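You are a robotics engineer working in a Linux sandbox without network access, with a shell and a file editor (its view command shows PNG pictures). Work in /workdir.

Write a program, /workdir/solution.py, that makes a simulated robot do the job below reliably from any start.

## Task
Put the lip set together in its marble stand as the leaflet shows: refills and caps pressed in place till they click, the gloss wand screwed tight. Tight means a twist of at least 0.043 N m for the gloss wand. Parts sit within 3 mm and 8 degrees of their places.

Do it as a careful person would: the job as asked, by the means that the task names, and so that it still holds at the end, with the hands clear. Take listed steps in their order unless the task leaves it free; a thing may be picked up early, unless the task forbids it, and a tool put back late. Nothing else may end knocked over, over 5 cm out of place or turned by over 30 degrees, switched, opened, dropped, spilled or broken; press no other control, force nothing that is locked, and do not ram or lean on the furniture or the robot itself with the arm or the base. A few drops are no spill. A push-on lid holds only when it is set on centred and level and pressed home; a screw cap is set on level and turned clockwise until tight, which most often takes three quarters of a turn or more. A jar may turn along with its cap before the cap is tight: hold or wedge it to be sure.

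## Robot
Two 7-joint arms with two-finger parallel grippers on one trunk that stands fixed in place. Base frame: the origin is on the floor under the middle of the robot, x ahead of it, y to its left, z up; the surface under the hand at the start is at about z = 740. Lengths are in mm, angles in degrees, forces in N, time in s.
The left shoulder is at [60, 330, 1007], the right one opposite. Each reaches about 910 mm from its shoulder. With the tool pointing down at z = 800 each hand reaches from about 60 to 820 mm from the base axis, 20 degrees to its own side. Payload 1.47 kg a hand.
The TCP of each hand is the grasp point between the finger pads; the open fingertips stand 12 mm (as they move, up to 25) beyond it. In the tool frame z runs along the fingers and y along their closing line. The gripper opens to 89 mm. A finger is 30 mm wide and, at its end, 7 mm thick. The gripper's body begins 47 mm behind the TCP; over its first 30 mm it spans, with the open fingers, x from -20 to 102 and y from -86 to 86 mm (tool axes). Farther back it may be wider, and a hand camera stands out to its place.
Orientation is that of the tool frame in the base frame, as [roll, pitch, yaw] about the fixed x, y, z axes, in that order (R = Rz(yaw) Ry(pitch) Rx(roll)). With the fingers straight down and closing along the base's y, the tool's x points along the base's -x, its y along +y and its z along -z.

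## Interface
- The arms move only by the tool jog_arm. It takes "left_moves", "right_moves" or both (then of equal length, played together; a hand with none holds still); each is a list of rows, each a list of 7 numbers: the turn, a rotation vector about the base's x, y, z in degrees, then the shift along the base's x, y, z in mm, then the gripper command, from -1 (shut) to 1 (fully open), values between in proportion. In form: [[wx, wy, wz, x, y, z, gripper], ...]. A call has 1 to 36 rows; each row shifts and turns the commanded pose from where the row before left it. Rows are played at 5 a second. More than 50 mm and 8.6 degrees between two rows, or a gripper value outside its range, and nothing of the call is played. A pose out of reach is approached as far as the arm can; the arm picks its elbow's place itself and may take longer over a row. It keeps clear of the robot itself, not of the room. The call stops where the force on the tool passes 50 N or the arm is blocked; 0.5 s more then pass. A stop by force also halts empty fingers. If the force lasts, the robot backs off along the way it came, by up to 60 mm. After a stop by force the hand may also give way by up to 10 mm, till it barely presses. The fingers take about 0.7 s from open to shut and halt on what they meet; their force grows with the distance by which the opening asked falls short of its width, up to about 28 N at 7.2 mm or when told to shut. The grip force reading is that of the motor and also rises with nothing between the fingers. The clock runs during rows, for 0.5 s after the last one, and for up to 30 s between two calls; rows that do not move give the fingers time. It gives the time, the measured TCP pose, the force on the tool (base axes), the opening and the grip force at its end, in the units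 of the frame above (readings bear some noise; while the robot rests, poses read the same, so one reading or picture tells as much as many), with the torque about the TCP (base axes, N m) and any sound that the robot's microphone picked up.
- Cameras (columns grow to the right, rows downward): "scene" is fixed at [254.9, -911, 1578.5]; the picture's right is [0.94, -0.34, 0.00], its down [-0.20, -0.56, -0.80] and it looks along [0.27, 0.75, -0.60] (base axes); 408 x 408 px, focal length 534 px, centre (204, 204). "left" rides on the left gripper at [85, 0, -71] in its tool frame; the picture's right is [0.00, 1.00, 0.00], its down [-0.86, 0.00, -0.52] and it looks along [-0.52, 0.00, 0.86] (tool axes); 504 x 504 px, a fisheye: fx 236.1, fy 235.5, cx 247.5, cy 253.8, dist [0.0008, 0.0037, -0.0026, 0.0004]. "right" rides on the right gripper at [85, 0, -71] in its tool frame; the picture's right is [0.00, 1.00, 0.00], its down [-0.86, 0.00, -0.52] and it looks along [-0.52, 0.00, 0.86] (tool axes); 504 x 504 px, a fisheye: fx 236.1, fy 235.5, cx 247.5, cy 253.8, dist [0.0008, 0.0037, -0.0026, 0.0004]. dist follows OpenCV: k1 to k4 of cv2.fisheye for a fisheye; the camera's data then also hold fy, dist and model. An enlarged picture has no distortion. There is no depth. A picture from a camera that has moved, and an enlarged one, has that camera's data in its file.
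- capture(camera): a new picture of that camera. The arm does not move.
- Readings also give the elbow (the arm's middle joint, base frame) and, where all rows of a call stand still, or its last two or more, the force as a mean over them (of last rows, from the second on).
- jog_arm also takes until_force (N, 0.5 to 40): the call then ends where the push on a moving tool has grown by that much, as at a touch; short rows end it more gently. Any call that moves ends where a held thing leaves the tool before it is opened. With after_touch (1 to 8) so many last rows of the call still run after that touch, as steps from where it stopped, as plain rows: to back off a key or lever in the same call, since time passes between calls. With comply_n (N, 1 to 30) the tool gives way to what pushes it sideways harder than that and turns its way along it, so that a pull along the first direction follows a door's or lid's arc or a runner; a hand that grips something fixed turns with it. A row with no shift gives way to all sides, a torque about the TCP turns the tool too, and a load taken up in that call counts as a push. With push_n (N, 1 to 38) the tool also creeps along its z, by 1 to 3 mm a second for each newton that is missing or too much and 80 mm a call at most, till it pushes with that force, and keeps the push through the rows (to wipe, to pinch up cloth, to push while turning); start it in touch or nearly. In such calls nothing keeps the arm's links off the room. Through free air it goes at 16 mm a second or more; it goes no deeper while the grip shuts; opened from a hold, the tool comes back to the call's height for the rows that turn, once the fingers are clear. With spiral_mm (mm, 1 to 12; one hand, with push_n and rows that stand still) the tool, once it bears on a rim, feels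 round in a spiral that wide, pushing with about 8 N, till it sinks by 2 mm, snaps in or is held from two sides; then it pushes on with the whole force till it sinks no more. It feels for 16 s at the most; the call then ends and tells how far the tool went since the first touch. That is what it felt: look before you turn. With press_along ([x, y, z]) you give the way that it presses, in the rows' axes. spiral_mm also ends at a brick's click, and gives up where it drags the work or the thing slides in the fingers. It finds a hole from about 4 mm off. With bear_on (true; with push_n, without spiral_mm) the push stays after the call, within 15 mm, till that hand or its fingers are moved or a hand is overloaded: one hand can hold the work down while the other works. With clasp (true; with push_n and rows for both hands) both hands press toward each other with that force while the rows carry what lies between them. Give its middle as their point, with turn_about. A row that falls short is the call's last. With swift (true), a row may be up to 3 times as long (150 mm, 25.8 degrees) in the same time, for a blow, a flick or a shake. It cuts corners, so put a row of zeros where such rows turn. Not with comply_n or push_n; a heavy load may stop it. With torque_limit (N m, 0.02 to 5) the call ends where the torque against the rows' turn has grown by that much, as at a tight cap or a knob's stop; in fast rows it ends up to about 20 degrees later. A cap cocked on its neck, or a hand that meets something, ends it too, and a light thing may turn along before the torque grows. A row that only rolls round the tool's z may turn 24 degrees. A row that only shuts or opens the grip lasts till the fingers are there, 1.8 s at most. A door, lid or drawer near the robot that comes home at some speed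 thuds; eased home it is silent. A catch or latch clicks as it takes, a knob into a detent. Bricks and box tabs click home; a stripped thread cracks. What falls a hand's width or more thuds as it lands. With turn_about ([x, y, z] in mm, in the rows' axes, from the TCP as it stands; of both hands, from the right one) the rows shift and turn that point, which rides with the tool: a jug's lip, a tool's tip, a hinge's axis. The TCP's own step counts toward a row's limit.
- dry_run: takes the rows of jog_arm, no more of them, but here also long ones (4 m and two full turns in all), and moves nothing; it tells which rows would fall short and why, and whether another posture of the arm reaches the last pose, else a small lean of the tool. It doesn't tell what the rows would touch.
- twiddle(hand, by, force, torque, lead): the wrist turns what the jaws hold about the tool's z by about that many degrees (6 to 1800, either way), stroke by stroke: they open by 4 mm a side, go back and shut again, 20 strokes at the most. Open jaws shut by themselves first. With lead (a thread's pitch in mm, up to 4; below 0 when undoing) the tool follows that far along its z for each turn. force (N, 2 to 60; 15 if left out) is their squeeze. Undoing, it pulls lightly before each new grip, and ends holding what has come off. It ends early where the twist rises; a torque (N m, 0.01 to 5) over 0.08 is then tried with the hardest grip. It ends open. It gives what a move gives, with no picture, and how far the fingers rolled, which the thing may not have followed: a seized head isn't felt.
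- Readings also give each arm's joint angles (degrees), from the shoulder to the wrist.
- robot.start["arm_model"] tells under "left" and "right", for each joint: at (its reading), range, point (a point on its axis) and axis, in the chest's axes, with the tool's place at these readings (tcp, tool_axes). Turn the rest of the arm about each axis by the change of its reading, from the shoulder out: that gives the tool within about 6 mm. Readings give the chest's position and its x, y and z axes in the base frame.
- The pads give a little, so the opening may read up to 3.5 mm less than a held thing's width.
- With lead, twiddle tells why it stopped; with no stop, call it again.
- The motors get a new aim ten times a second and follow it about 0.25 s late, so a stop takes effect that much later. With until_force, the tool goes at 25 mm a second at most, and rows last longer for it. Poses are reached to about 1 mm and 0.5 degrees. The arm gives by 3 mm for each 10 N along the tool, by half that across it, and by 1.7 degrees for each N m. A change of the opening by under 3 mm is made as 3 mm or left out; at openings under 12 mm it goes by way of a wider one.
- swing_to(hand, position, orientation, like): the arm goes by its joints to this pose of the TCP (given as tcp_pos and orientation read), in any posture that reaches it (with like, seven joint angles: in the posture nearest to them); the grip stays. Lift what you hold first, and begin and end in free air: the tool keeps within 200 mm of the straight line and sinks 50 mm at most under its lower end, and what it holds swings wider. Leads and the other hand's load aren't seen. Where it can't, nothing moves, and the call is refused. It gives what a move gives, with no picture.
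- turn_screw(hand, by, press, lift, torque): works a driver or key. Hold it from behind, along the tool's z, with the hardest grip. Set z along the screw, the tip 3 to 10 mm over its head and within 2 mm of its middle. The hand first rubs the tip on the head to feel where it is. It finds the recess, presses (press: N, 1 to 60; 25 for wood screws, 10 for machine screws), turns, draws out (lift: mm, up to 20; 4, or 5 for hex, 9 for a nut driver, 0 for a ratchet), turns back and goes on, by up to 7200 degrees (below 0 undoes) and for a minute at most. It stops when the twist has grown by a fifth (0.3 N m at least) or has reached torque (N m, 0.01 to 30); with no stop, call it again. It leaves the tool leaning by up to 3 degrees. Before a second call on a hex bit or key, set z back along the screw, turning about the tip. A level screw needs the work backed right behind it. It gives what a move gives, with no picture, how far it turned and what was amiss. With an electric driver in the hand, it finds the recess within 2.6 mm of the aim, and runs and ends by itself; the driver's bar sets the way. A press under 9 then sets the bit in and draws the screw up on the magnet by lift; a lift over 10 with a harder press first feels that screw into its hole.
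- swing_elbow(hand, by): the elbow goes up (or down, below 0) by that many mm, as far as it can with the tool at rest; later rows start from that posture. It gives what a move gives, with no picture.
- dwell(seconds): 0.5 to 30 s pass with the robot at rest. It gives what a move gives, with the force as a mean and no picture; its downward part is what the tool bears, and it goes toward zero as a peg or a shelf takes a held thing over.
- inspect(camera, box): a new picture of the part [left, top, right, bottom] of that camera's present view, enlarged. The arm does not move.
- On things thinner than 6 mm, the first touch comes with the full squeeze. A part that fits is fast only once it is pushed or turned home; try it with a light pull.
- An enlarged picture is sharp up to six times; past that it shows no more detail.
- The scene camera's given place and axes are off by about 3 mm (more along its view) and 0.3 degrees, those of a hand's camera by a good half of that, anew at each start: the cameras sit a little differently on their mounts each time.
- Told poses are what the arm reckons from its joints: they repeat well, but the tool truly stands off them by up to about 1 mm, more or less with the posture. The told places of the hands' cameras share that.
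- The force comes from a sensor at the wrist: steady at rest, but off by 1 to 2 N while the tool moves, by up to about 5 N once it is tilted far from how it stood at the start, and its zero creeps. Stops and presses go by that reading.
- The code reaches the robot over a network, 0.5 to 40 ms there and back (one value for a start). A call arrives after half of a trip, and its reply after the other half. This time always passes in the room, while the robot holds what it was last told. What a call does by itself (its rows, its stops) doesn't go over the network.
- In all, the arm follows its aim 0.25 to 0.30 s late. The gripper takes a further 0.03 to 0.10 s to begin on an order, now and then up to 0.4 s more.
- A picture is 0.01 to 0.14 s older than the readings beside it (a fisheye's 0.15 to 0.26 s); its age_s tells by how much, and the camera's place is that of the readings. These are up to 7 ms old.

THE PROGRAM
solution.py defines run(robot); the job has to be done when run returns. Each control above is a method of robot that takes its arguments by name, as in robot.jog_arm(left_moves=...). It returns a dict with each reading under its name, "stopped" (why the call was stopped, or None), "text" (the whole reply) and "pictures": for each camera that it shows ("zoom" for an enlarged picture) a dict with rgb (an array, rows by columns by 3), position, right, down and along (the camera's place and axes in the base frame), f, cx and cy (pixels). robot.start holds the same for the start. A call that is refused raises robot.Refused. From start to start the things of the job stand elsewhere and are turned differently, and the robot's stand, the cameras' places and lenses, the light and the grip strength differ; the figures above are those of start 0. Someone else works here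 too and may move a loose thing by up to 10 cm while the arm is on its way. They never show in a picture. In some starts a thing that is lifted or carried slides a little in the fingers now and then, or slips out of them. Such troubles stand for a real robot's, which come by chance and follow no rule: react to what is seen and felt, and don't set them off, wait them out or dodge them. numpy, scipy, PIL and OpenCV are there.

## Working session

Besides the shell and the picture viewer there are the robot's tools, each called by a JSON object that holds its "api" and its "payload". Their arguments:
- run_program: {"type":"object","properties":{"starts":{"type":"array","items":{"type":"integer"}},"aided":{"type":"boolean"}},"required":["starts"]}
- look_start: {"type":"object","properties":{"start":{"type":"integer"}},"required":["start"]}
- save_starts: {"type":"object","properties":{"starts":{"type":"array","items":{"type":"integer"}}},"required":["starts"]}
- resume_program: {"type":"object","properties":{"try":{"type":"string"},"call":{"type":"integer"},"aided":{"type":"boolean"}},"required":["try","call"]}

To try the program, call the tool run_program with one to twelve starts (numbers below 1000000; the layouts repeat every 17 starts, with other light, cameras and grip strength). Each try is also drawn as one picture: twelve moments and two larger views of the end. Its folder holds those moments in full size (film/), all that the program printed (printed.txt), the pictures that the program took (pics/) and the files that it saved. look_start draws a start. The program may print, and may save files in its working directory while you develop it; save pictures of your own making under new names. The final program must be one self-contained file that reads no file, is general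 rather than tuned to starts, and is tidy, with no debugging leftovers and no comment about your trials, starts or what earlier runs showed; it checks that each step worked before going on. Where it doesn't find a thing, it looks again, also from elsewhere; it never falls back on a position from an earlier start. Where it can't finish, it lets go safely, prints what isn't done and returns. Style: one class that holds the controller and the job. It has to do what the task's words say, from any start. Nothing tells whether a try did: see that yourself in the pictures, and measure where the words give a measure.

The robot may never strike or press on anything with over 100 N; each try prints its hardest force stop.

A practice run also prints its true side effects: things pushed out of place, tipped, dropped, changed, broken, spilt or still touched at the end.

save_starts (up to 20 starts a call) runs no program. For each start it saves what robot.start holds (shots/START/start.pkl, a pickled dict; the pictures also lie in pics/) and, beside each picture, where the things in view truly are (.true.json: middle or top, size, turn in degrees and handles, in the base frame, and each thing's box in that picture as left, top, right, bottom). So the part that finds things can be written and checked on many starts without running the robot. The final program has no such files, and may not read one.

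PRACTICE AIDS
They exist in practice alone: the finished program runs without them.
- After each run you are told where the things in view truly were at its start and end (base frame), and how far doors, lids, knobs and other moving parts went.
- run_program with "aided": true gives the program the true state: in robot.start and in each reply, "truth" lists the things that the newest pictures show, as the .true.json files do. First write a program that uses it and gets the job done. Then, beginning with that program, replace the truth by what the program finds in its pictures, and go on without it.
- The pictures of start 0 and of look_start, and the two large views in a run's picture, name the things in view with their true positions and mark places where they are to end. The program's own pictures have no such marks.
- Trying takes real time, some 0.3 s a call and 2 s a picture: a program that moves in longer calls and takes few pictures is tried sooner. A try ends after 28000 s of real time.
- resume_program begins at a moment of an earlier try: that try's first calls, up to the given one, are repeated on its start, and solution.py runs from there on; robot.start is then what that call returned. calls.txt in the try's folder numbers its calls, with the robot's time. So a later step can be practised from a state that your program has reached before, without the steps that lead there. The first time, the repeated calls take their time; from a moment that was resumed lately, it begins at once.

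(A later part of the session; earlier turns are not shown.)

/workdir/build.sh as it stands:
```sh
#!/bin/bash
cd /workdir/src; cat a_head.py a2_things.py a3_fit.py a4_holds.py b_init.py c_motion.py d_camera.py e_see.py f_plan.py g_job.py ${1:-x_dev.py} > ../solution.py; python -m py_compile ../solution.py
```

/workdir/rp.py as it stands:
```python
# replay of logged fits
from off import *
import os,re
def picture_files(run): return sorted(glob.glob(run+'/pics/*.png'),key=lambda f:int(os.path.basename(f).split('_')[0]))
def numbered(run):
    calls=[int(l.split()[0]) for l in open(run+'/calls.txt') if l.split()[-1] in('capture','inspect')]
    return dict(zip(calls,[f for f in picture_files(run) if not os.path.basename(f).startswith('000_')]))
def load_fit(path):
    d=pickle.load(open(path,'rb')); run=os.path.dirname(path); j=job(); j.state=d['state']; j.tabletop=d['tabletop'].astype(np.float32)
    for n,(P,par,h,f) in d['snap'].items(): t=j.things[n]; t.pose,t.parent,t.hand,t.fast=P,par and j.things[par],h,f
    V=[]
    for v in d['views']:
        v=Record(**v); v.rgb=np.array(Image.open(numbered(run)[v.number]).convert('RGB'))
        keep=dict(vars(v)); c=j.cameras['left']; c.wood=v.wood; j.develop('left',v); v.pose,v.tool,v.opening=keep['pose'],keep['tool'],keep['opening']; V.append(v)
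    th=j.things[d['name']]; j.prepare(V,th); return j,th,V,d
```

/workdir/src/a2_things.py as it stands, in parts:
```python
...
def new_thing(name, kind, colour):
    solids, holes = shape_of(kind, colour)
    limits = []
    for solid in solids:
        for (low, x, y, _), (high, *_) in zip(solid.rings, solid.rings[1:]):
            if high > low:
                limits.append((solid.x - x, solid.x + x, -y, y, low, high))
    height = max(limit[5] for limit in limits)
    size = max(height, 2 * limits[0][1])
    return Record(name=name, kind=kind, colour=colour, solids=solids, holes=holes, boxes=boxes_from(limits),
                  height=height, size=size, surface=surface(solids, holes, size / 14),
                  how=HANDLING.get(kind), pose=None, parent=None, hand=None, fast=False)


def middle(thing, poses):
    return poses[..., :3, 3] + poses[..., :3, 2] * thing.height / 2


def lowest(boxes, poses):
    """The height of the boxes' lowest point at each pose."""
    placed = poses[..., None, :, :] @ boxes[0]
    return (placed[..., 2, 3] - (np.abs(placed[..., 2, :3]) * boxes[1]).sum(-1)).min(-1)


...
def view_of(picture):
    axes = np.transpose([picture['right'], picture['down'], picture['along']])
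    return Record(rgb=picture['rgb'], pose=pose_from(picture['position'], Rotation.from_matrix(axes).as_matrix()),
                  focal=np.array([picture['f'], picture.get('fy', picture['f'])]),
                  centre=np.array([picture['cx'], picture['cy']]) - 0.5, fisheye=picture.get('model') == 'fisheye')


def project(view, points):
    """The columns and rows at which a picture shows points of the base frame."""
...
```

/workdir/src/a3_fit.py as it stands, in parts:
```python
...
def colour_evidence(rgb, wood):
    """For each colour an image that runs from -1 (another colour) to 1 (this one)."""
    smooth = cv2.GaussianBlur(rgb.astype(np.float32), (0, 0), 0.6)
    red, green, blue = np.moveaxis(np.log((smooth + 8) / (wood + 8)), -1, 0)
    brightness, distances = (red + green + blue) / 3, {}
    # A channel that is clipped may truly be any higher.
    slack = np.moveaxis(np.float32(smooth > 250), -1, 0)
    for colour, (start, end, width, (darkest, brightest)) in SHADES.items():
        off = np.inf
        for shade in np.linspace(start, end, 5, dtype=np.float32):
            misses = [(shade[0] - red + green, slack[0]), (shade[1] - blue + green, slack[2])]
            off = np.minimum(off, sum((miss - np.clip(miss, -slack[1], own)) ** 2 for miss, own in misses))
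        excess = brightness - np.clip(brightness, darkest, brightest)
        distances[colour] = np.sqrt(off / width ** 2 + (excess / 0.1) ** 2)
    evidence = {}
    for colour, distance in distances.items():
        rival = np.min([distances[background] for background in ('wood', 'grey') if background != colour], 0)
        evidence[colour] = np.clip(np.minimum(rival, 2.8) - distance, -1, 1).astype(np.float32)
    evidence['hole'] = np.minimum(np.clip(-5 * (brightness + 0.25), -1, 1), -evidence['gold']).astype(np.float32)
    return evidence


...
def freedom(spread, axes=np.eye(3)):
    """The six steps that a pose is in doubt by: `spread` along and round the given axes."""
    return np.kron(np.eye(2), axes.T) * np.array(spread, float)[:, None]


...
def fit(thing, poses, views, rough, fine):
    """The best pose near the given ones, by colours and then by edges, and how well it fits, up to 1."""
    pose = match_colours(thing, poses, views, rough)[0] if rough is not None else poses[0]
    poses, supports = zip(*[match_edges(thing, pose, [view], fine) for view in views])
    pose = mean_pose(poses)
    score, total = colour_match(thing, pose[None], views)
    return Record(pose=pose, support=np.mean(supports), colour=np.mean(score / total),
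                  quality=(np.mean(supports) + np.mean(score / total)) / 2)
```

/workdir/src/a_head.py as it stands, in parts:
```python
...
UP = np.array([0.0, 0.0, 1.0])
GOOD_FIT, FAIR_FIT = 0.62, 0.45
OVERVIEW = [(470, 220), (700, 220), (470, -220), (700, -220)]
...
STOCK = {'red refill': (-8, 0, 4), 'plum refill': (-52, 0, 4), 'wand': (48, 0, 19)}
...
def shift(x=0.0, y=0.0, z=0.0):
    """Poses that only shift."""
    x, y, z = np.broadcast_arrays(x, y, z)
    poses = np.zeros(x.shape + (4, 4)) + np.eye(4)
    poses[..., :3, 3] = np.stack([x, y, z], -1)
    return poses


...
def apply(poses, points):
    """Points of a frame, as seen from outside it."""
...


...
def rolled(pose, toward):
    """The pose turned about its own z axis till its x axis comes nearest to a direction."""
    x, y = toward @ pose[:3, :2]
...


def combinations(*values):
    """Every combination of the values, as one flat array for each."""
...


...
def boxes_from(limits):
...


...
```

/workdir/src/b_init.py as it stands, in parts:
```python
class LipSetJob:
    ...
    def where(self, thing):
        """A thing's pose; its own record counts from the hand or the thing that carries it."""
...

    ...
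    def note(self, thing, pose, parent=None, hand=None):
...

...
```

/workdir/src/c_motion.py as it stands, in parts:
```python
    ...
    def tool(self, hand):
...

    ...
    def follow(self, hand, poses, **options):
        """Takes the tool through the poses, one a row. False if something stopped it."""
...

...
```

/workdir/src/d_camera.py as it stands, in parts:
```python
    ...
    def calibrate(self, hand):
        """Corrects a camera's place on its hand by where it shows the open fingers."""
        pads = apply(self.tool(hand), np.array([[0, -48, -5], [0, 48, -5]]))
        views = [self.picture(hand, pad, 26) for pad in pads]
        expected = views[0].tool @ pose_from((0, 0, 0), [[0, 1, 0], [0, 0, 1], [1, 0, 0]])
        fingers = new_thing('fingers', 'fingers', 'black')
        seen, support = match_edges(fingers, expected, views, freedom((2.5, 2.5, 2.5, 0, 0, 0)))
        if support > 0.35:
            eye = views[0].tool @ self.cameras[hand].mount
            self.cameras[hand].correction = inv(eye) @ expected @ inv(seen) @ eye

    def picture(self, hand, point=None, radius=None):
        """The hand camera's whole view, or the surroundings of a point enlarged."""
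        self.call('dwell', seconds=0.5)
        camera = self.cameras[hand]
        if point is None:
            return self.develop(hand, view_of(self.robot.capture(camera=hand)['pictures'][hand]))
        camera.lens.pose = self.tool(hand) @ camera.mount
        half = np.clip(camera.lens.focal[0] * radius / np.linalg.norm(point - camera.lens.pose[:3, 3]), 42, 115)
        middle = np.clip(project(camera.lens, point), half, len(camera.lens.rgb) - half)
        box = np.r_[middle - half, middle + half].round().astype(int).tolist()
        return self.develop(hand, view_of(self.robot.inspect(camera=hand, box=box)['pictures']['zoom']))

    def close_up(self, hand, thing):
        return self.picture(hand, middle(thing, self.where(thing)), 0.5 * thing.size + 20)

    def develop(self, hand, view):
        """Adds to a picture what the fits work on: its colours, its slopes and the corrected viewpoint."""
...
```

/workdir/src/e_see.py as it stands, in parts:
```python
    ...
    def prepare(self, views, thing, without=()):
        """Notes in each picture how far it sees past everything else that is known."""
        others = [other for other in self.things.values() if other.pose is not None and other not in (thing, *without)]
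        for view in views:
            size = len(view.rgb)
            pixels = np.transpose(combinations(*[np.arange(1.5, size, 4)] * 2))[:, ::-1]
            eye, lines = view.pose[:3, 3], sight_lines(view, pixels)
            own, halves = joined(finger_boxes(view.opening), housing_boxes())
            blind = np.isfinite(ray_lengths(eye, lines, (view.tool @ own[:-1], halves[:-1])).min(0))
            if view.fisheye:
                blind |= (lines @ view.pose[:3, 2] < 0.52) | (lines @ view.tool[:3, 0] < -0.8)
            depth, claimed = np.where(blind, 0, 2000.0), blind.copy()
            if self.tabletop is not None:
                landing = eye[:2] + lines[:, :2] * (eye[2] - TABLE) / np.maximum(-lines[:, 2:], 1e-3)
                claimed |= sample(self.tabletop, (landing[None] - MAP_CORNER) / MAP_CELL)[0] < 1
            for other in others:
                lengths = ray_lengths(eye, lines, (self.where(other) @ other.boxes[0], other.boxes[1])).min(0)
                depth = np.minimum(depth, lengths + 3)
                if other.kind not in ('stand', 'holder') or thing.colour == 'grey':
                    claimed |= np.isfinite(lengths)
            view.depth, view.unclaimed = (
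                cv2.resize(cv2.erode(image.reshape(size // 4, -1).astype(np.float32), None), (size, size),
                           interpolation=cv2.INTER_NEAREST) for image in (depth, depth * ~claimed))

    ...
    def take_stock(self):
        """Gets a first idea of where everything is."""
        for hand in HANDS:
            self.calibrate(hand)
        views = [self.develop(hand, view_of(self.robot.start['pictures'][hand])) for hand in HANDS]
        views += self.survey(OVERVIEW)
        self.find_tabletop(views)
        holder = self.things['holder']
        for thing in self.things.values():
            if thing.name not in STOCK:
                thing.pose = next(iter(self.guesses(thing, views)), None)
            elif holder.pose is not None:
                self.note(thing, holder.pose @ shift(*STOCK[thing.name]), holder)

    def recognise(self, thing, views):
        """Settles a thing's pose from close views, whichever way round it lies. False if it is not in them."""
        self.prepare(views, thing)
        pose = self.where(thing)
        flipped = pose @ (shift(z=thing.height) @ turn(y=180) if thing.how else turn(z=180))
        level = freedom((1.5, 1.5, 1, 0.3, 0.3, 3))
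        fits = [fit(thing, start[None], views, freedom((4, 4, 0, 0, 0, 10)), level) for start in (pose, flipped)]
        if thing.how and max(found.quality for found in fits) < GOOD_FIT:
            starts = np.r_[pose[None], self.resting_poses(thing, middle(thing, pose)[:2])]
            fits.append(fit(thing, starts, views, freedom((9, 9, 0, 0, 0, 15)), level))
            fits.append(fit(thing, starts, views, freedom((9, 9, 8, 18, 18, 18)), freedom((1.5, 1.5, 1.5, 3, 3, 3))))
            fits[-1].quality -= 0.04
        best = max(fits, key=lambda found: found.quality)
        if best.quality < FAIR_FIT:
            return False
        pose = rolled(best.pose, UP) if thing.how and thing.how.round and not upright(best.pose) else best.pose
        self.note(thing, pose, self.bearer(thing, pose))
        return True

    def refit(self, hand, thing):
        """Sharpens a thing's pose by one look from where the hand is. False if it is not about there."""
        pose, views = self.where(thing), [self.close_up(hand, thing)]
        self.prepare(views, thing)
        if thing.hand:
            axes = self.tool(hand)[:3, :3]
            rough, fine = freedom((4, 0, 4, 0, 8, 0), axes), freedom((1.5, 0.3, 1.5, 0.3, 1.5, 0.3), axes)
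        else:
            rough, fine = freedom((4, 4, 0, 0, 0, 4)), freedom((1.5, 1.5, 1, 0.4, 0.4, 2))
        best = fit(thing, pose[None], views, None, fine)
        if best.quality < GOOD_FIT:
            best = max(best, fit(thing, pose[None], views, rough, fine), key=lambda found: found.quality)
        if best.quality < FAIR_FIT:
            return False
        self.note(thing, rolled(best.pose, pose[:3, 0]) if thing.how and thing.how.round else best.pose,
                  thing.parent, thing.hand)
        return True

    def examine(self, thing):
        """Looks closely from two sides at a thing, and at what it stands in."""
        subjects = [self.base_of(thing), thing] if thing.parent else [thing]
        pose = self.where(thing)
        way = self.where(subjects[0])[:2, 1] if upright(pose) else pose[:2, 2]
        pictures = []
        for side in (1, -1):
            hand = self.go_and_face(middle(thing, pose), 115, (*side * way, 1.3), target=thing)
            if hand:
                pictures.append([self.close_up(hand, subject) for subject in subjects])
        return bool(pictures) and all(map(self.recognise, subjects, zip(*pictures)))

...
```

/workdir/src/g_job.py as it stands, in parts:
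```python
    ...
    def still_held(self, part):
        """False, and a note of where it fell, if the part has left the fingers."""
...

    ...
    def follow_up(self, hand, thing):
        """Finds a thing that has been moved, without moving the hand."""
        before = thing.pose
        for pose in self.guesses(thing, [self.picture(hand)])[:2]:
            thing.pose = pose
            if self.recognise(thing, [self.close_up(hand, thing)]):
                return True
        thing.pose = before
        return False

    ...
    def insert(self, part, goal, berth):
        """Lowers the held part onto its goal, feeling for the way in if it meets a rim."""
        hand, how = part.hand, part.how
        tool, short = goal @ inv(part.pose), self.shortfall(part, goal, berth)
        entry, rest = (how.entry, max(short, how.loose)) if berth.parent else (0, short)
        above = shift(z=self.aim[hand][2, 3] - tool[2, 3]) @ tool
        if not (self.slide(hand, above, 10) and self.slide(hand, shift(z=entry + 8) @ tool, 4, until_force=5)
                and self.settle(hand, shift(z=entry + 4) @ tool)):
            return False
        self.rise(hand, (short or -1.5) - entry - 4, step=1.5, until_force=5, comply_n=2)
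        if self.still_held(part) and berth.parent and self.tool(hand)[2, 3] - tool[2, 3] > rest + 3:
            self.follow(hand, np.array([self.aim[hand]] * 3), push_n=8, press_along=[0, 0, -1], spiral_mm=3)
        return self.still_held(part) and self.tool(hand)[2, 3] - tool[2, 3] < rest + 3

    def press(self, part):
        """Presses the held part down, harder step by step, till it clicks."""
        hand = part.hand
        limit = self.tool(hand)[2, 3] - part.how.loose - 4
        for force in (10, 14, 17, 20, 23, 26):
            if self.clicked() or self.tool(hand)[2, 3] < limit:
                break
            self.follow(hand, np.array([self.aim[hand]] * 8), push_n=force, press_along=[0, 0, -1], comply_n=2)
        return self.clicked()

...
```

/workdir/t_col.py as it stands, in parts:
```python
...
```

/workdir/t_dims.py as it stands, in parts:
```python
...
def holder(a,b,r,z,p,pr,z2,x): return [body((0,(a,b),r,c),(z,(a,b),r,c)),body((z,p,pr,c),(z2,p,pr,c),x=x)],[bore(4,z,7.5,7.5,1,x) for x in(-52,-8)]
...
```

```bash
cd /workdir/src; python - <<'E'
s=open('a3_fit.py').read()
s=s.replace("""        rival = np.min([distances[background] for background in ('wood', 'grey') if background != colour], 0)
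""","""        rival = np.min([distances[pale] for pale in ('wood', 'grey', 'pink') if pale != colour], 0)
""")
s=s.replace("""    return Record(pose=pose, support=np.mean(supports), colour=np.mean(score / total),
                  quality=(np.mean(supports) + np.mean(score / total)) / 2)""","""    support, colour = np.mean(supports), max(score[0] / total[0], 0)
    return Record(pose=pose, support=support, colour=colour, quality=np.sqrt(support * colour))""")
open('a3_fit.py','w').write(s)
s=open('a_head.py').read()
s=s.replace("GOOD_FIT, FAIR_FIT = 0.62, 0.45","GOOD_FIT, FAIR_FIT = 0.76, 0.55")
open('a_head.py','w').write(s)
s=open('a2_things.py').read()
s=s.replace("hand=None, fast=False)","hand=None, sure=True, fast=False)")
s=s.replace('''def lowest(boxes''','''def corners(boxes, margin):
    signs = np.transpose(combinations(*[(-1, 1)] * 3))
    return apply(boxes[0], signs * (boxes[1] + margin)[:, None]).reshape(-1, 3)


def lowest(boxes''')
open('a2_things.py','w').write(s)
s=open('d_camera.py').read()
s=s.replace('''        pads = apply(self.tool(hand), np.array([[0, -48, -5], [0, 48, -5]]))
        views = [self.picture(hand, pad, 26) for pad in pads]
''','''        views = [self.picture(hand, apply(self.tool(hand), corners(boxes_from([(-15, 15, y, y, -26, 12)]), 4)))
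                 for y in (-48, 48)]
''')
s=s.replace('''    def picture(self, hand, point=None, radius=None):
        """The hand camera's whole view, or the surroundings of a point enlarged."""''','''    def picture(self, hand, points=None):
        """The hand camera's whole view, or the part that holds some points enlarged."""''')
s=s.replace("        if point is None:\n","        if points is None:\n")
a=s.index("        half = np.clip(camera.lens"); b=s.index("        return self.develop(hand, view_of(self.robot.inspect")
s=s[:a]+'''        pixels = project(camera.lens, points)
        half = np.clip(np.ptp(pixels, axis=0).max() / 2, 42, 115)
        centre = np.clip((pixels.min(0) + pixels.max(0)) / 2, half, len(camera.lens.rgb) - half)
        box = np.r_[centre - half, centre + half].round().astype(int).tolist()
'''+s[b:]
s=s.replace("    def close_up(self, hand, thing):\n        return self.picture(hand, middle(thing, self.where(thing)), 0.5 * thing.size + 20)","    def close_up(self, hand, thing, margin):\n        return self.picture(hand, apply(self.where(thing), corners(thing.boxes, margin)))")
open('d_camera.py','w').write(s)
s=open('e_see.py').read()
s=s.replace("others = [other for other in self.things.values() if other.pose is not None and other not in (thing, *without)]","others = [other for other in self.things.values()\n                  if other.sure and other.pose is not None and other not in (thing, *without)]")
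s=s.replace('''                self.note(thing, holder.pose @ shift(*STOCK[thing.name]), holder)
''','''                self.note(thing, holder.pose @ shift(*STOCK[thing.name]), holder)
        for thing in self.things.values():
            thing.sure = thing.how is None or thing.name in STOCK
''')
s=s.replace('''        if best.quality < FAIR_FIT:
            return False
        pose = rolled(best.pose, UP)''','''        thing.sure = best.quality > FAIR_FIT
        if not thing.sure:
            return False
        pose = rolled(best.pose, UP)''')
s=s.replace("[self.close_up(hand, thing)]\n        self.prepare","[self.close_up(hand, thing, 4)]\n        self.prepare")
s=s.replace('''            axes = self.tool(hand)[:3, :3]
            rough, fine = freedom((4, 0, 4, 0, 8, 0), axes), freedom((1.5, 0.3, 1.5, 0.3, 1.5, 0.3), axes)''','''            closing = self.tool(hand)[:3, 1]
            axes = np.transpose([np.cross(closing, UP), closing, UP])
            rough, fine = freedom((1, 0, 3.5, 0, 4, 0), axes), freedom((0.8, 0.3, 1.5, 0.3, 1.5, 0.3), axes)''')
s=s.replace("[self.close_up(hand, subject) for subject in subjects]","[self.close_up(hand, subject, 15) for subject in subjects]")
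open('e_see.py','w').write(s)
s=open('g_job.py').read()
s=s.replace("[self.close_up(hand, thing)]","[self.close_up(hand, thing, 15)]")
a=s.index("        if self.still_held(part) and berth.parent and"); b=s.index("    def press(")
s=s[:a]+'''        for way in ({'comply_n': 2}, {'spiral_mm': 3}, None):
            if not self.still_held(part):
                return False
            if self.tool(hand)[2, 3] - tool[2, 3] < rest + 3.5:
                return True
            if way and berth.parent:
                self.push(hand, 8, **way)
        return False

    def push(self, hand, force, **options):
        self.follow(hand, np.array([self.aim[hand]] * 8), push_n=force, press_along=[0, 0, -1], **options)

'''+s[b:]
s=s.replace("            self.follow(hand, np.array([self.aim[hand]] * 8), push_n=force, press_along=[0, 0, -1], comply_n=2)\n","            self.push(hand, force, comply_n=2)\n")
open('g_job.py','w').write(s)
E
../build.sh; cd ..; cat > t_re.py <<'E'
from rp import *
for run in sys.argv[1:]:
  for f in sorted(glob.glob(run+'/fit_*.pkl'))[:34]:
    j,th,V,d=load_fit(f); P=j.where(th)
    r=fit(th,P[None],V,None,freedom((1.5,1.5,1,.4,.4,2))); print(f.split('fit_')[1][:-4],d['op'][:3],'%.2f/%.2f'%(r.support,r.colour),end=' | ')
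E
python t_re.py runs/019_start1 runs/019_start7; python t_col.py | head -10
```

```text
0028_stand rec 0.79/0.85 | 0035_black_case rec 0.90/0.60 | 0039_black_case ref 0.83/0.63 | 0042_black_case ref 0.94/0.78 | 0053_black_case ref 0.98/0.72 | 0055_stand ref 0.69/0.50 | 0077_black_case rec 0.95/0.48 | 0077_stand rec 0.70/0.30 | 0097_pink_case rec 0.49/0.52 | 0103_pink_case rec 0.46/0.31 | 0109_pink_case rec 0.54/0.56 | 0129_pink_case rec 0.52/0.41 | 0135_pink_case rec 0.51/0.35 | 0141_pink_case rec 0.54/0.52 | 0028_stand rec 0.83/0.81 | 0035_black_case rec 0.94/0.72 | 0039_black_case ref 0.95/0.62 | 0042_black_case ref 0.94/0.82 | 0053_black_case ref 0.94/0.73 | 0055_stand ref 0.87/0.86 | 0076_black_case rec 0.93/0.48 | 0076_stand rec 0.82/0.89 | 0082_pink_case rec 0.96/0.59 | 0086_pink_case ref 0.98/0.49 | 0089_pink_case ref 0.96/0.65 | 0100_pink_case ref 0.95/0.51 | 0102_stand ref 0.86/0.85 | 0123_pink_case rec 0.96/0.45 | 0123_stand rec 0.82/0.99 | 0130_tube rec 0.44/0.57 | 0134_tube ref 0.89/0.52 | 0137_tube ref 0.87/0.53 | 0146_tube ref 0.86/0.57 | 0148_stand ref 0.88/0.89 | 0169_stand rec 0.82/0.96 | 0169_tube rec 0.82/0.42 | 0179_holder rec 0.84/0.98 | 0179_red_refill rec 0.92/0.53 | 0183_red_refill ref 0.88/0.38 | 0196_holder rec 0.84/0.98 | 0196_red_refill rec 0.92/0.60 | 0200_red_refill ref 0.84/0.64 | 0203_red_refill ref 0.81/0.73 | 0214_red_refill ref 0.87/0.84 | 0216_black_case ref 0.98/0.18 | 0240_red_refill rec 0.93/0.71 | 0240_stand rec 0.81/0.97 | 0250_holder rec 0.76/0.95 |          wood   grey  black   pink orange    red   plum   gold   hole
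  wood   0.99  -0.99  -1.00  -1.00  -0.98  -1.00  -1.00  -1.00  -0.75 22034
  grey  -0.98   0.98  -0.98  -1.00  -1.00  -1.00  -1.00  -1.00  -0.89 10946
 black  -0.91  -0.87   0.93  -1.00  -1.00  -1.00  -1.00  -0.90   0.89 8681
  pink  -0.98  -0.98  -1.00   0.97  -0.98  -0.96  -0.98  -0.98  -0.79 9951
orange  -0.99  -0.94  -1.00  -0.98   0.91  -0.95  -1.00  -0.97  -0.38 3163
   red  -0.99  -1.00  -1.00  -0.87  -0.99   0.88  -1.00  -1.00   0.69 1613
  plum  -1.00  -1.00  -0.99  -0.83  -1.00  -0.96   0.86  -1.00   0.16 3233
  gold  -0.61  -0.98  -0.97  -1.00  -0.87  -0.99  -1.00   0.66  -0.82 4698
  hole  -1.00  -0.91  -0.27  -0.74  -0.72  -0.80  -0.78  -0.97   0.88 2746
```

```bash
cd /workdir; ls; wc -l src/*; cat build.sh; cat src/a_head.py src/a2_things.py
```

```text
S.pkl
__pycache__
build.sh
col
col.py
dims.py
dv.py
grid.py
kin.py
lay.py
mont.py
off.py
pics
rect.py
rp.py
runs
shots
solution.py
src
src_v0
start0
survey.pkl
t1.py
t2.py
t3.py
t_cal.py
t_col.py
t_dims.py
t_dims2.py
t_edge.py
t_fing.py
t_plan.py
t_re.py
t_show.py
t_survey.py
xl2.py
xlib.py
  120 src/a2_things.py
  178 src/a3_fit.py
   47 src/a4_holds.py
  221 src/a_head.py
   50 src/b_init.py
  213 src/c_motion.py
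   69 src/d_camera.py
  180 src/e_see.py
   69 src/f_plan.py
  182 src/g_job.py
   48 src/x_collect.py
   75 src/x_dev.py
    8 src/x_fing.py
    4 src/z_run.py
 1464 total
#!/bin/bash
cd /workdir/src; cat a_head.py a2_things.py a3_fit.py a4_holds.py b_init.py c_motion.py d_camera.py e_see.py f_plan.py g_job.py ${1:-x_dev.py} > ../solution.py; python -m py_compile ../solution.py
"""Puts the lip set together in its marble stand, in the leaflet's order.

Lengths are in mm, angles in degrees and forces in N. A pose is a 4 x 4 matrix in the base
frame; most helpers also take stacks of poses. A thing's own frame lies in the middle of its
foot, with z along its length.
"""
from types import SimpleNamespace as Record

import cv2
import numpy as np
from scipy.spatial.transform import Rotation

TABLE = 740.0
HANDS = {'left': 1, 'right': -1}
FULL_OPENING = 89.0
WRIST_BACK = 247.0
OVERHEAD = TABLE + 88.0
UP = np.array([0.0, 0.0, 1.0])
GOOD_FIT, FAIR_FIT = 0.76, 0.55
OVERVIEW = [(470, 220), (700, 220), (470, -220), (700, -220)]
MAP_CORNER, MAP_CELL = np.array([160, -760]), 4
MAP = MAP_CORNER + MAP_CELL * np.dstack(np.meshgrid(np.arange(270), np.arange(380)))


THINGS = [('leaflet', 'leaflet', 'grey'), ('stand', 'stand', 'grey'), ('holder', 'holder', 'grey'),
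          ('red refill', 'refill', 'red'), ('plum refill', 'refill', 'plum'), ('wand', 'wand', 'gold'),
          ('tube', 'tube', 'orange'), ('black cap', 'cap', 'black'), ('black case', 'case', 'black'),
          ('pink cap', 'cap', 'pink'), ('pink case', 'case', 'pink')]

# The leaflet's steps in their order: the part, the thing that takes it, and the place of its foot there.
SEATS = {'black case': ('stand', (-52, 0, 8)), 'pink case': ('stand', (0, 0, 8)), 'tube': ('stand', (52, 0, 8)),
         'red refill': ('black case', (0, 0, 8)), 'plum refill': ('pink case', (0, 0, 8)),
         'black cap': ('black case', (0, 0, 34)), 'pink cap': ('pink case', (0, 0, 34)),
         'wand': ('tube', (0, 0, 13))}

# Where parts wait in the holder.
STOCK = {'red refill': (-8, 0, 4), 'plum refill': (-52, 0, 4), 'wand': (48, 0, 19)}

# A part is gripped across its `width`, within its `band`, and above what is `sunk` in its seat. Counted
# from its final place, it meets the seat at `entry`, rests at `loose` and may be let go at `drop`.
HANDLING = {
    'case': Record(width=25, band=(0, 34), sunk=18, entry=18, loose=0, drop=8, round=False, fastening=None),
    'tube': Record(width=18, band=(0, 56), sunk=18, entry=18, loose=0, drop=8, round=False, fastening=None),
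    'refill': Record(width=14, band=(0, 55), sunk=36, entry=36, loose=1, drop=20, round=True, fastening='press'),
    'cap': Record(width=25, band=(0, 48), sunk=2, entry=10, loose=2, drop=0, round=False, fastening='press'),
    'wand': Record(width=19, band=(43, 80), sunk=45, entry=52, loose=5, drop=0, round=True, fastening='screw')}


def body(*rings, x=0.0, soft=()):
    """A stack of rings: height, half size, corner radius and the colour of the surface that follows.

    The rings numbered in `soft` show no edge in a picture.
    """
    sizes = np.array([(z, *np.broadcast_to(half, 2), radius) for z, half, radius, _ in rings], float)
    return Record(x=x, rings=sizes, colours=[ring[3] for ring in rings],
                  sharp=[number not in soft for number in range(len(rings))])


def bore(floor, top, half, radius, chamfer, x=0.0):
    """A hole with a chamfered mouth."""
    mouth = radius + chamfer if radius else 0
    return body((floor, half, radius, 'hole'), (top - chamfer, half, radius, 'hole'),
                (top, half + chamfer, mouth, 'hole'), x=x, soft=[0])


def shape_of(kind, c):
    """The solid bodies and the holes of a kind of thing whose main colour is c."""
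    return {
        'fingers': ([body((low, half, radius, c), (low + thickness, half, radius, c), x=x)
                     for x, half, radius, thickness, lows in (
                         (-7.6, (18.75, 14.75), 2.9, 2.2, (-46.9, 44.7)),
                         (-9.1, (19.85, 15.6), 0.6, 5, (-51.9, 46.9))) for low in lows], []),
        'leaflet': ([body((0, (210, 1), 0, c), (325, (210, 1), 0, c))], []),
        'stand': ([body((0, (85, 36), 4, c), (26, (85, 36), 4, c))],
                  [bore(8, 26, half, 0, 1.5, x) for x, half in ((-52, 12.8), (0, 12.8), (52, 9.3))]),
        'holder': ([body((0, (75, 28), 4.7, c), (16, (75, 28), 4.7, c)),
                    body((16, 12, 4, c), (62, 12, 4, c), x=48)],
                   [bore(4, 16, 7.5, 7.5, 1, x) for x in (-52, -8)]),
        'case': ([body((0, 12.5, 2, c), (34, 12.5, 2, c), (34, 9.75, 0, 'gold'), (43.1, 9.75, 0, 'gold'),
                       (44, 8.9, 0, 'gold'))], [bore(8, 44, 7.3, 7.3, 1)]),
        'cap': ([body((0, 12.5, 2, c), (48, 12.5, 2, c), (48, 9, 0, 'gold'))],
                [body((0, 10.6, 0, 'hole'), (45, 10.1, 0, 'hole'), soft=[1])]),
        'tube': ([body((0, 9, 2, c), (56, 9, 2, c), (56, 6.2, 6.2, 'grey'), (65, 6.2, 6.2, 'grey'))],
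                 [bore(20, 65, 3.5, 3.5, 1.2)]),
        'refill': ([body((0, 7, 7, c), (39, 7, 7, 'gold'), (55, 7, 7, c), (55, 6, 6, c), (60, 6, 6, c),
                         (65.1, 4.5, 4.5, c), (67.5, 1, 1, c), soft=[4, 6])], []),
        'wand': ([body((0, 2, 2, 'orange'), (10, 2, 2, 'grey'), (43, 2, 2, 'gold'), (43, 9.5, 9.5, 'gold'),
                       (80, 9.5, 9.5, 'gold'), (81, 8.5, 8.5, 'gold'))], []),
    }[kind]


# Poses

def shift(x=0.0, y=0.0, z=0.0):
    """Poses that only shift."""
    x, y, z = np.broadcast_arrays(x, y, z)
    poses = np.zeros(x.shape + (4, 4)) + np.eye(4)
    poses[..., :3, 3] = np.stack([x, y, z], -1)
    return poses


def turn(x=0.0, y=0.0, z=0.0):
    """Poses that only turn, by a rotation vector."""
    vector = np.stack(np.broadcast_arrays(x, y, z), -1)
    poses = shift(np.zeros(vector.shape[:-1]))
    matrices = Rotation.from_rotvec(vector.reshape(-1, 3), degrees=True).as_matrix()
    poses[..., :3, :3] = matrices.reshape(vector.shape[:-1] + (3, 3))
    return poses


def pose_from(position, rotation):
    pose = shift(*position)
    pose[:3, :3] = rotation
    return pose


def apply(poses, points):
    """Points of a frame, as seen from outside it."""
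    return points @ np.swapaxes(poses[..., :3, :3], -1, -2) + poses[..., None, :3, 3]


def difference(start, end):
    """The turn and the shift, in base axes, that lead from one pose to another."""
    rotation = end[..., :3, :3] @ np.swapaxes(start[..., :3, :3], -1, -2)
    return Rotation.from_matrix(rotation).as_rotvec(degrees=True), end[..., :3, 3] - start[..., :3, 3]


def apart(start, end):
    """By how many degrees and mm two poses differ."""
    return [np.linalg.norm(part, axis=-1) for part in difference(start, end)]


def lean(poses):
    """The angle between a pose's z axis and the vertical."""
    return np.degrees(np.arccos(np.clip(poses[..., 2, 2], -1, 1)))


def upright(pose):
    return abs(pose[2, 2]) > 0.9


def mean_pose(poses):
    return pose_from(np.mean(poses, 0)[:3, 3], Rotation.from_matrix(np.array(poses)[:, :3, :3]).mean().as_matrix())


def rolled(pose, toward):
    """The pose turned about its own z axis till its x axis comes nearest to a direction."""
    x, y = toward @ pose[:3, :2]
    return pose @ turn(z=np.degrees(np.arctan2(y, x)))


def combinations(*values):
    """Every combination of the values, as one flat array for each."""
    return [grid.ravel() for grid in np.meshgrid(*values, indexing='ij')]


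def pointing(heading, tilt):
    """The tool pointing down with its camera opposite the heading; a tilt swings the fingers that way."""
    return turn(z=heading) @ turn(y=180 - np.asarray(tilt, float))


inv = np.linalg.inv


# Boxes, as (poses, half sizes), stand in for solid things when room is checked.

def boxes_from(limits):
    limits = np.array(limits, float).reshape(-1, 3, 2)
    return shift(*limits.mean(2).T), np.abs(limits[..., 1] - limits[..., 0]) / 2


def joined(*groups):
    return tuple(np.concatenate(parts) for parts in zip(*groups))


def gap(first, second):
    """A lower bound of the distance between two sets of boxes; the first may be a stack of sets."""
    (a, a_half), (b, b_half) = first, second
    relative = inv(a)[..., None, :3, :] @ b
    rotation, offset = relative[..., :3], relative[..., 3]
    spread = np.abs(rotation)
    along_a = np.abs(offset) - a_half[:, None] - np.einsum('...bij,bj->...bi', spread, b_half)
    along_b = (np.abs(np.einsum('...ij,...i->...j', rotation, offset)) - b_half
               - np.einsum('...abij,ai->...abj', spread, a_half))
    return np.maximum(along_a, along_b).max(-1).min((-1, -2))


def ray_lengths(origin, directions, boxes):
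    """How far each ray runs till it meets each box."""
    lengths = []
    for inverse, half in zip(inv(boxes[0]), boxes[1]):
        start, way = apply(inverse, origin[None]).T, inverse[:3, :3] @ directions.T + 1e-9
        near = ((-np.sign(way) * half[:, None] - start) / way).max(0)
        far = ((np.sign(way) * half[:, None] - start) / way).min(0)
        lengths.append(np.where((near < far) & (near > 0), near, np.inf))
    return np.array(lengths)


def fingertip(opening):
    """How far the fingers reach beyond the tool point; they swing on 55 mm links."""
    return np.sqrt(55 ** 2 - (opening / 2 - 9) ** 2) - 30


def finger_boxes(opening):
    y, tip = opening / 2, fingertip(opening)
    finger = [(-16, 16, y, y + 7, tip - 42, tip), (-8, 8, y + 7, y + 13, tip - 42, tip - 10),
              (-15, 15, y + 2, y + 21, tip - 56, tip - 36), (-15, 15, 12, y + 34, -50, tip - 52)]
    return boxes_from(finger + [(a, b, -c, -d, e, f) for a, b, c, d, e, f in finger])


def housing_boxes():
    poses, halves = boxes_from([(-20, 22, -54, 54, -80, -47), (-8, 8, -86, 86, -90, -44),
                                (-36, 36, -54, 54, -160, -80), (-56, -32, -25, 25, -120, -84),
                                (-45, 45, -45, 45, -290, -160), (30, 80, -6, 6, -128, -90)])
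    camera = shift(92, 0, -83) @ turn(y=-31)
    return joined((poses, halves), (camera[None], np.array([[13.0, 14, 13]])))


def hand_boxes(opening):
    poses, halves = housing_boxes()
    return joined(finger_boxes(opening), (poses, halves + 5))

# Things

def outline(solid, ring, spacing):
    """Evenly spaced points round a ring, their outward normals and the length that each stands for."""
    z, half, radius = ring[0], ring[1:3], max(ring[3], 0.01)
    angles = np.radians(np.add.outer([0, 90, 180, 270], np.linspace(0, 90, 13))).ravel()
    normals = np.c_[np.cos(angles), np.sin(angles)]
    points = np.repeat([[1, 1], [-1, 1], [-1, -1], [1, -1]], 13, 0) * (half - radius) + radius * normals
    loop = np.c_[points + (solid.x, 0), np.full(len(points), z), normals, np.zeros(len(points))]
    loop = np.r_[loop, loop[:1]]
    run = np.r_[0, np.cumsum(np.linalg.norm(np.diff(loop[:, :2], axis=0), axis=1))]
    count = 4 * max(2, round(run[-1] / spacing / 4))
    places = (np.arange(count) + 0.5) * run[-1] / count
    samples = np.stack([np.interp(places, run, column) for column in loop.T], 1)
    return samples[:, :3], unit(samples[:, 3:]), run[-1] / count


def within(solids, points, margin=0.0):
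    """Which points lie inside one of the bodies, once these are grown by a margin."""
    inside = np.zeros(points.shape[:-1], bool)
    for solid in solids:
        z, heights = points[..., 2], solid.rings[:, 0]
        half_x, half_y, radius = (np.interp(z, heights, column) for column in solid.rings.T[1:])
        x, y = np.abs(points[..., 0] - solid.x) - half_x + radius, np.abs(points[..., 1]) - half_y + radius
        distance = np.hypot(np.maximum(x, 0), np.maximum(y, 0)) + np.minimum(np.maximum(x, y), 0) - radius
        inside |= (distance < margin) & (z > heights[0] - margin) & (z < heights[-1] + margin)
    return inside


def surface(solids, holes, spacing):
    """Patches that cover a thing: their middles, their normals scaled by area, and their colours."""
    patches = []
    for solid in solids:
        ends = solid.rings[[0, -1]]
        middles = np.maximum(ends - np.outer(ends[:, 1:3].min(1), [0, 1, 1, 1]), 0)
        rings = np.r_[middles[:1], solid.rings, middles[1:]]
        for low, high, colour in zip(rings, rings[1:], solid.colours[:1] + solid.colours):
            rise, growth = (high - low)[:2]
            count = int(np.ceil(np.hypot(rise, growth) / spacing))
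            for share in (np.arange(count) + 0.5) / max(count, 1):
                points, normals, length = outline(solid, low + share * (high - low), spacing)
                areas = (normals * rise - (0, 0, growth)) * length / count
                patches.append((points, areas, np.where(within(holes, points, 0.1), 'hole', colour)))
    points, areas, colours = joined(*patches)
    bare = ~within(solids, points + 0.5 * unit(areas))
    return points[bare], areas[bare], colours[bare]


def new_thing(name, kind, colour):
    solids, holes = shape_of(kind, colour)
    limits = []
    for solid in solids:
        for (low, x, y, _), (high, *_) in zip(solid.rings, solid.rings[1:]):
            if high > low:
                limits.append((solid.x - x, solid.x + x, -y, y, low, high))
    height = max(limit[5] for limit in limits)
    size = max(height, 2 * limits[0][1])
    return Record(name=name, kind=kind, colour=colour, solids=solids, holes=holes, boxes=boxes_from(limits),
                  height=height, size=size, surface=surface(solids, holes, size / 14),
                  how=HANDLING.get(kind), pose=None, parent=None, hand=None, sure=True, fast=False)


def middle(thing, poses):
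    return poses[..., :3, 3] + poses[..., :3, 2] * thing.height / 2


def corners(boxes, margin):
    signs = np.transpose(combinations(*[(-1, 1)] * 3))
    return apply(boxes[0], signs * (boxes[1] + margin)[:, None]).reshape(-1, 3)


def lowest(boxes, poses):
    """The height of the boxes' lowest point at each pose."""
    placed = poses[..., None, :, :] @ boxes[0]
    return (placed[..., 2, 3] - (np.abs(placed[..., 2, :3]) * boxes[1]).sum(-1)).min(-1)


def highest(boxes, poses):
    return -lowest(boxes, turn(x=180) @ poses)


# Pictures


def view_of(picture):
    axes = np.transpose([picture['right'], picture['down'], picture['along']])
    return Record(rgb=picture['rgb'], pose=pose_from(picture['position'], Rotation.from_matrix(axes).as_matrix()),
                  focal=np.array([picture['f'], picture.get('fy', picture['f'])]),
                  centre=np.array([picture['cx'], picture['cy']]) - 0.5, fisheye=picture.get('model') == 'fisheye')


def project(view, points):
    """The columns and rows at which a picture shows points of the base frame."""
    local = (points - view.pose[:3, 3]) @ view.pose[:3, :3]
    if view.fisheye:
        radius = np.hypot(local[..., 0], local[..., 1]) + 1e-9
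        scale = np.arctan2(radius, local[..., 2]) / radius
    else:
        scale = 1 / np.maximum(local[..., 2], 1)
    return view.centre + view.focal * local[..., :2] * scale[..., None]


def sight_lines(view, pixels):
    """The directions in which a picture's pixels look."""
    plane = (pixels - view.centre) / view.focal
    if view.fisheye:
        angle = np.linalg.norm(plane, axis=-1, keepdims=True)
        return np.c_[unit(plane) * np.sin(angle), np.cos(angle)] @ view.pose[:3, :3].T
    return unit(np.c_[plane, np.ones(len(plane))]) @ view.pose[:3, :3].T


def sample(image, pixels):
    """An image's values at these places; zero outside it."""
    return cv2.remap(image, pixels.astype(np.float32), None, cv2.INTER_LINEAR)


def unit(vectors):
    return vectors / (np.linalg.norm(vectors, axis=-1, keepdims=True) + 1e-9)
```

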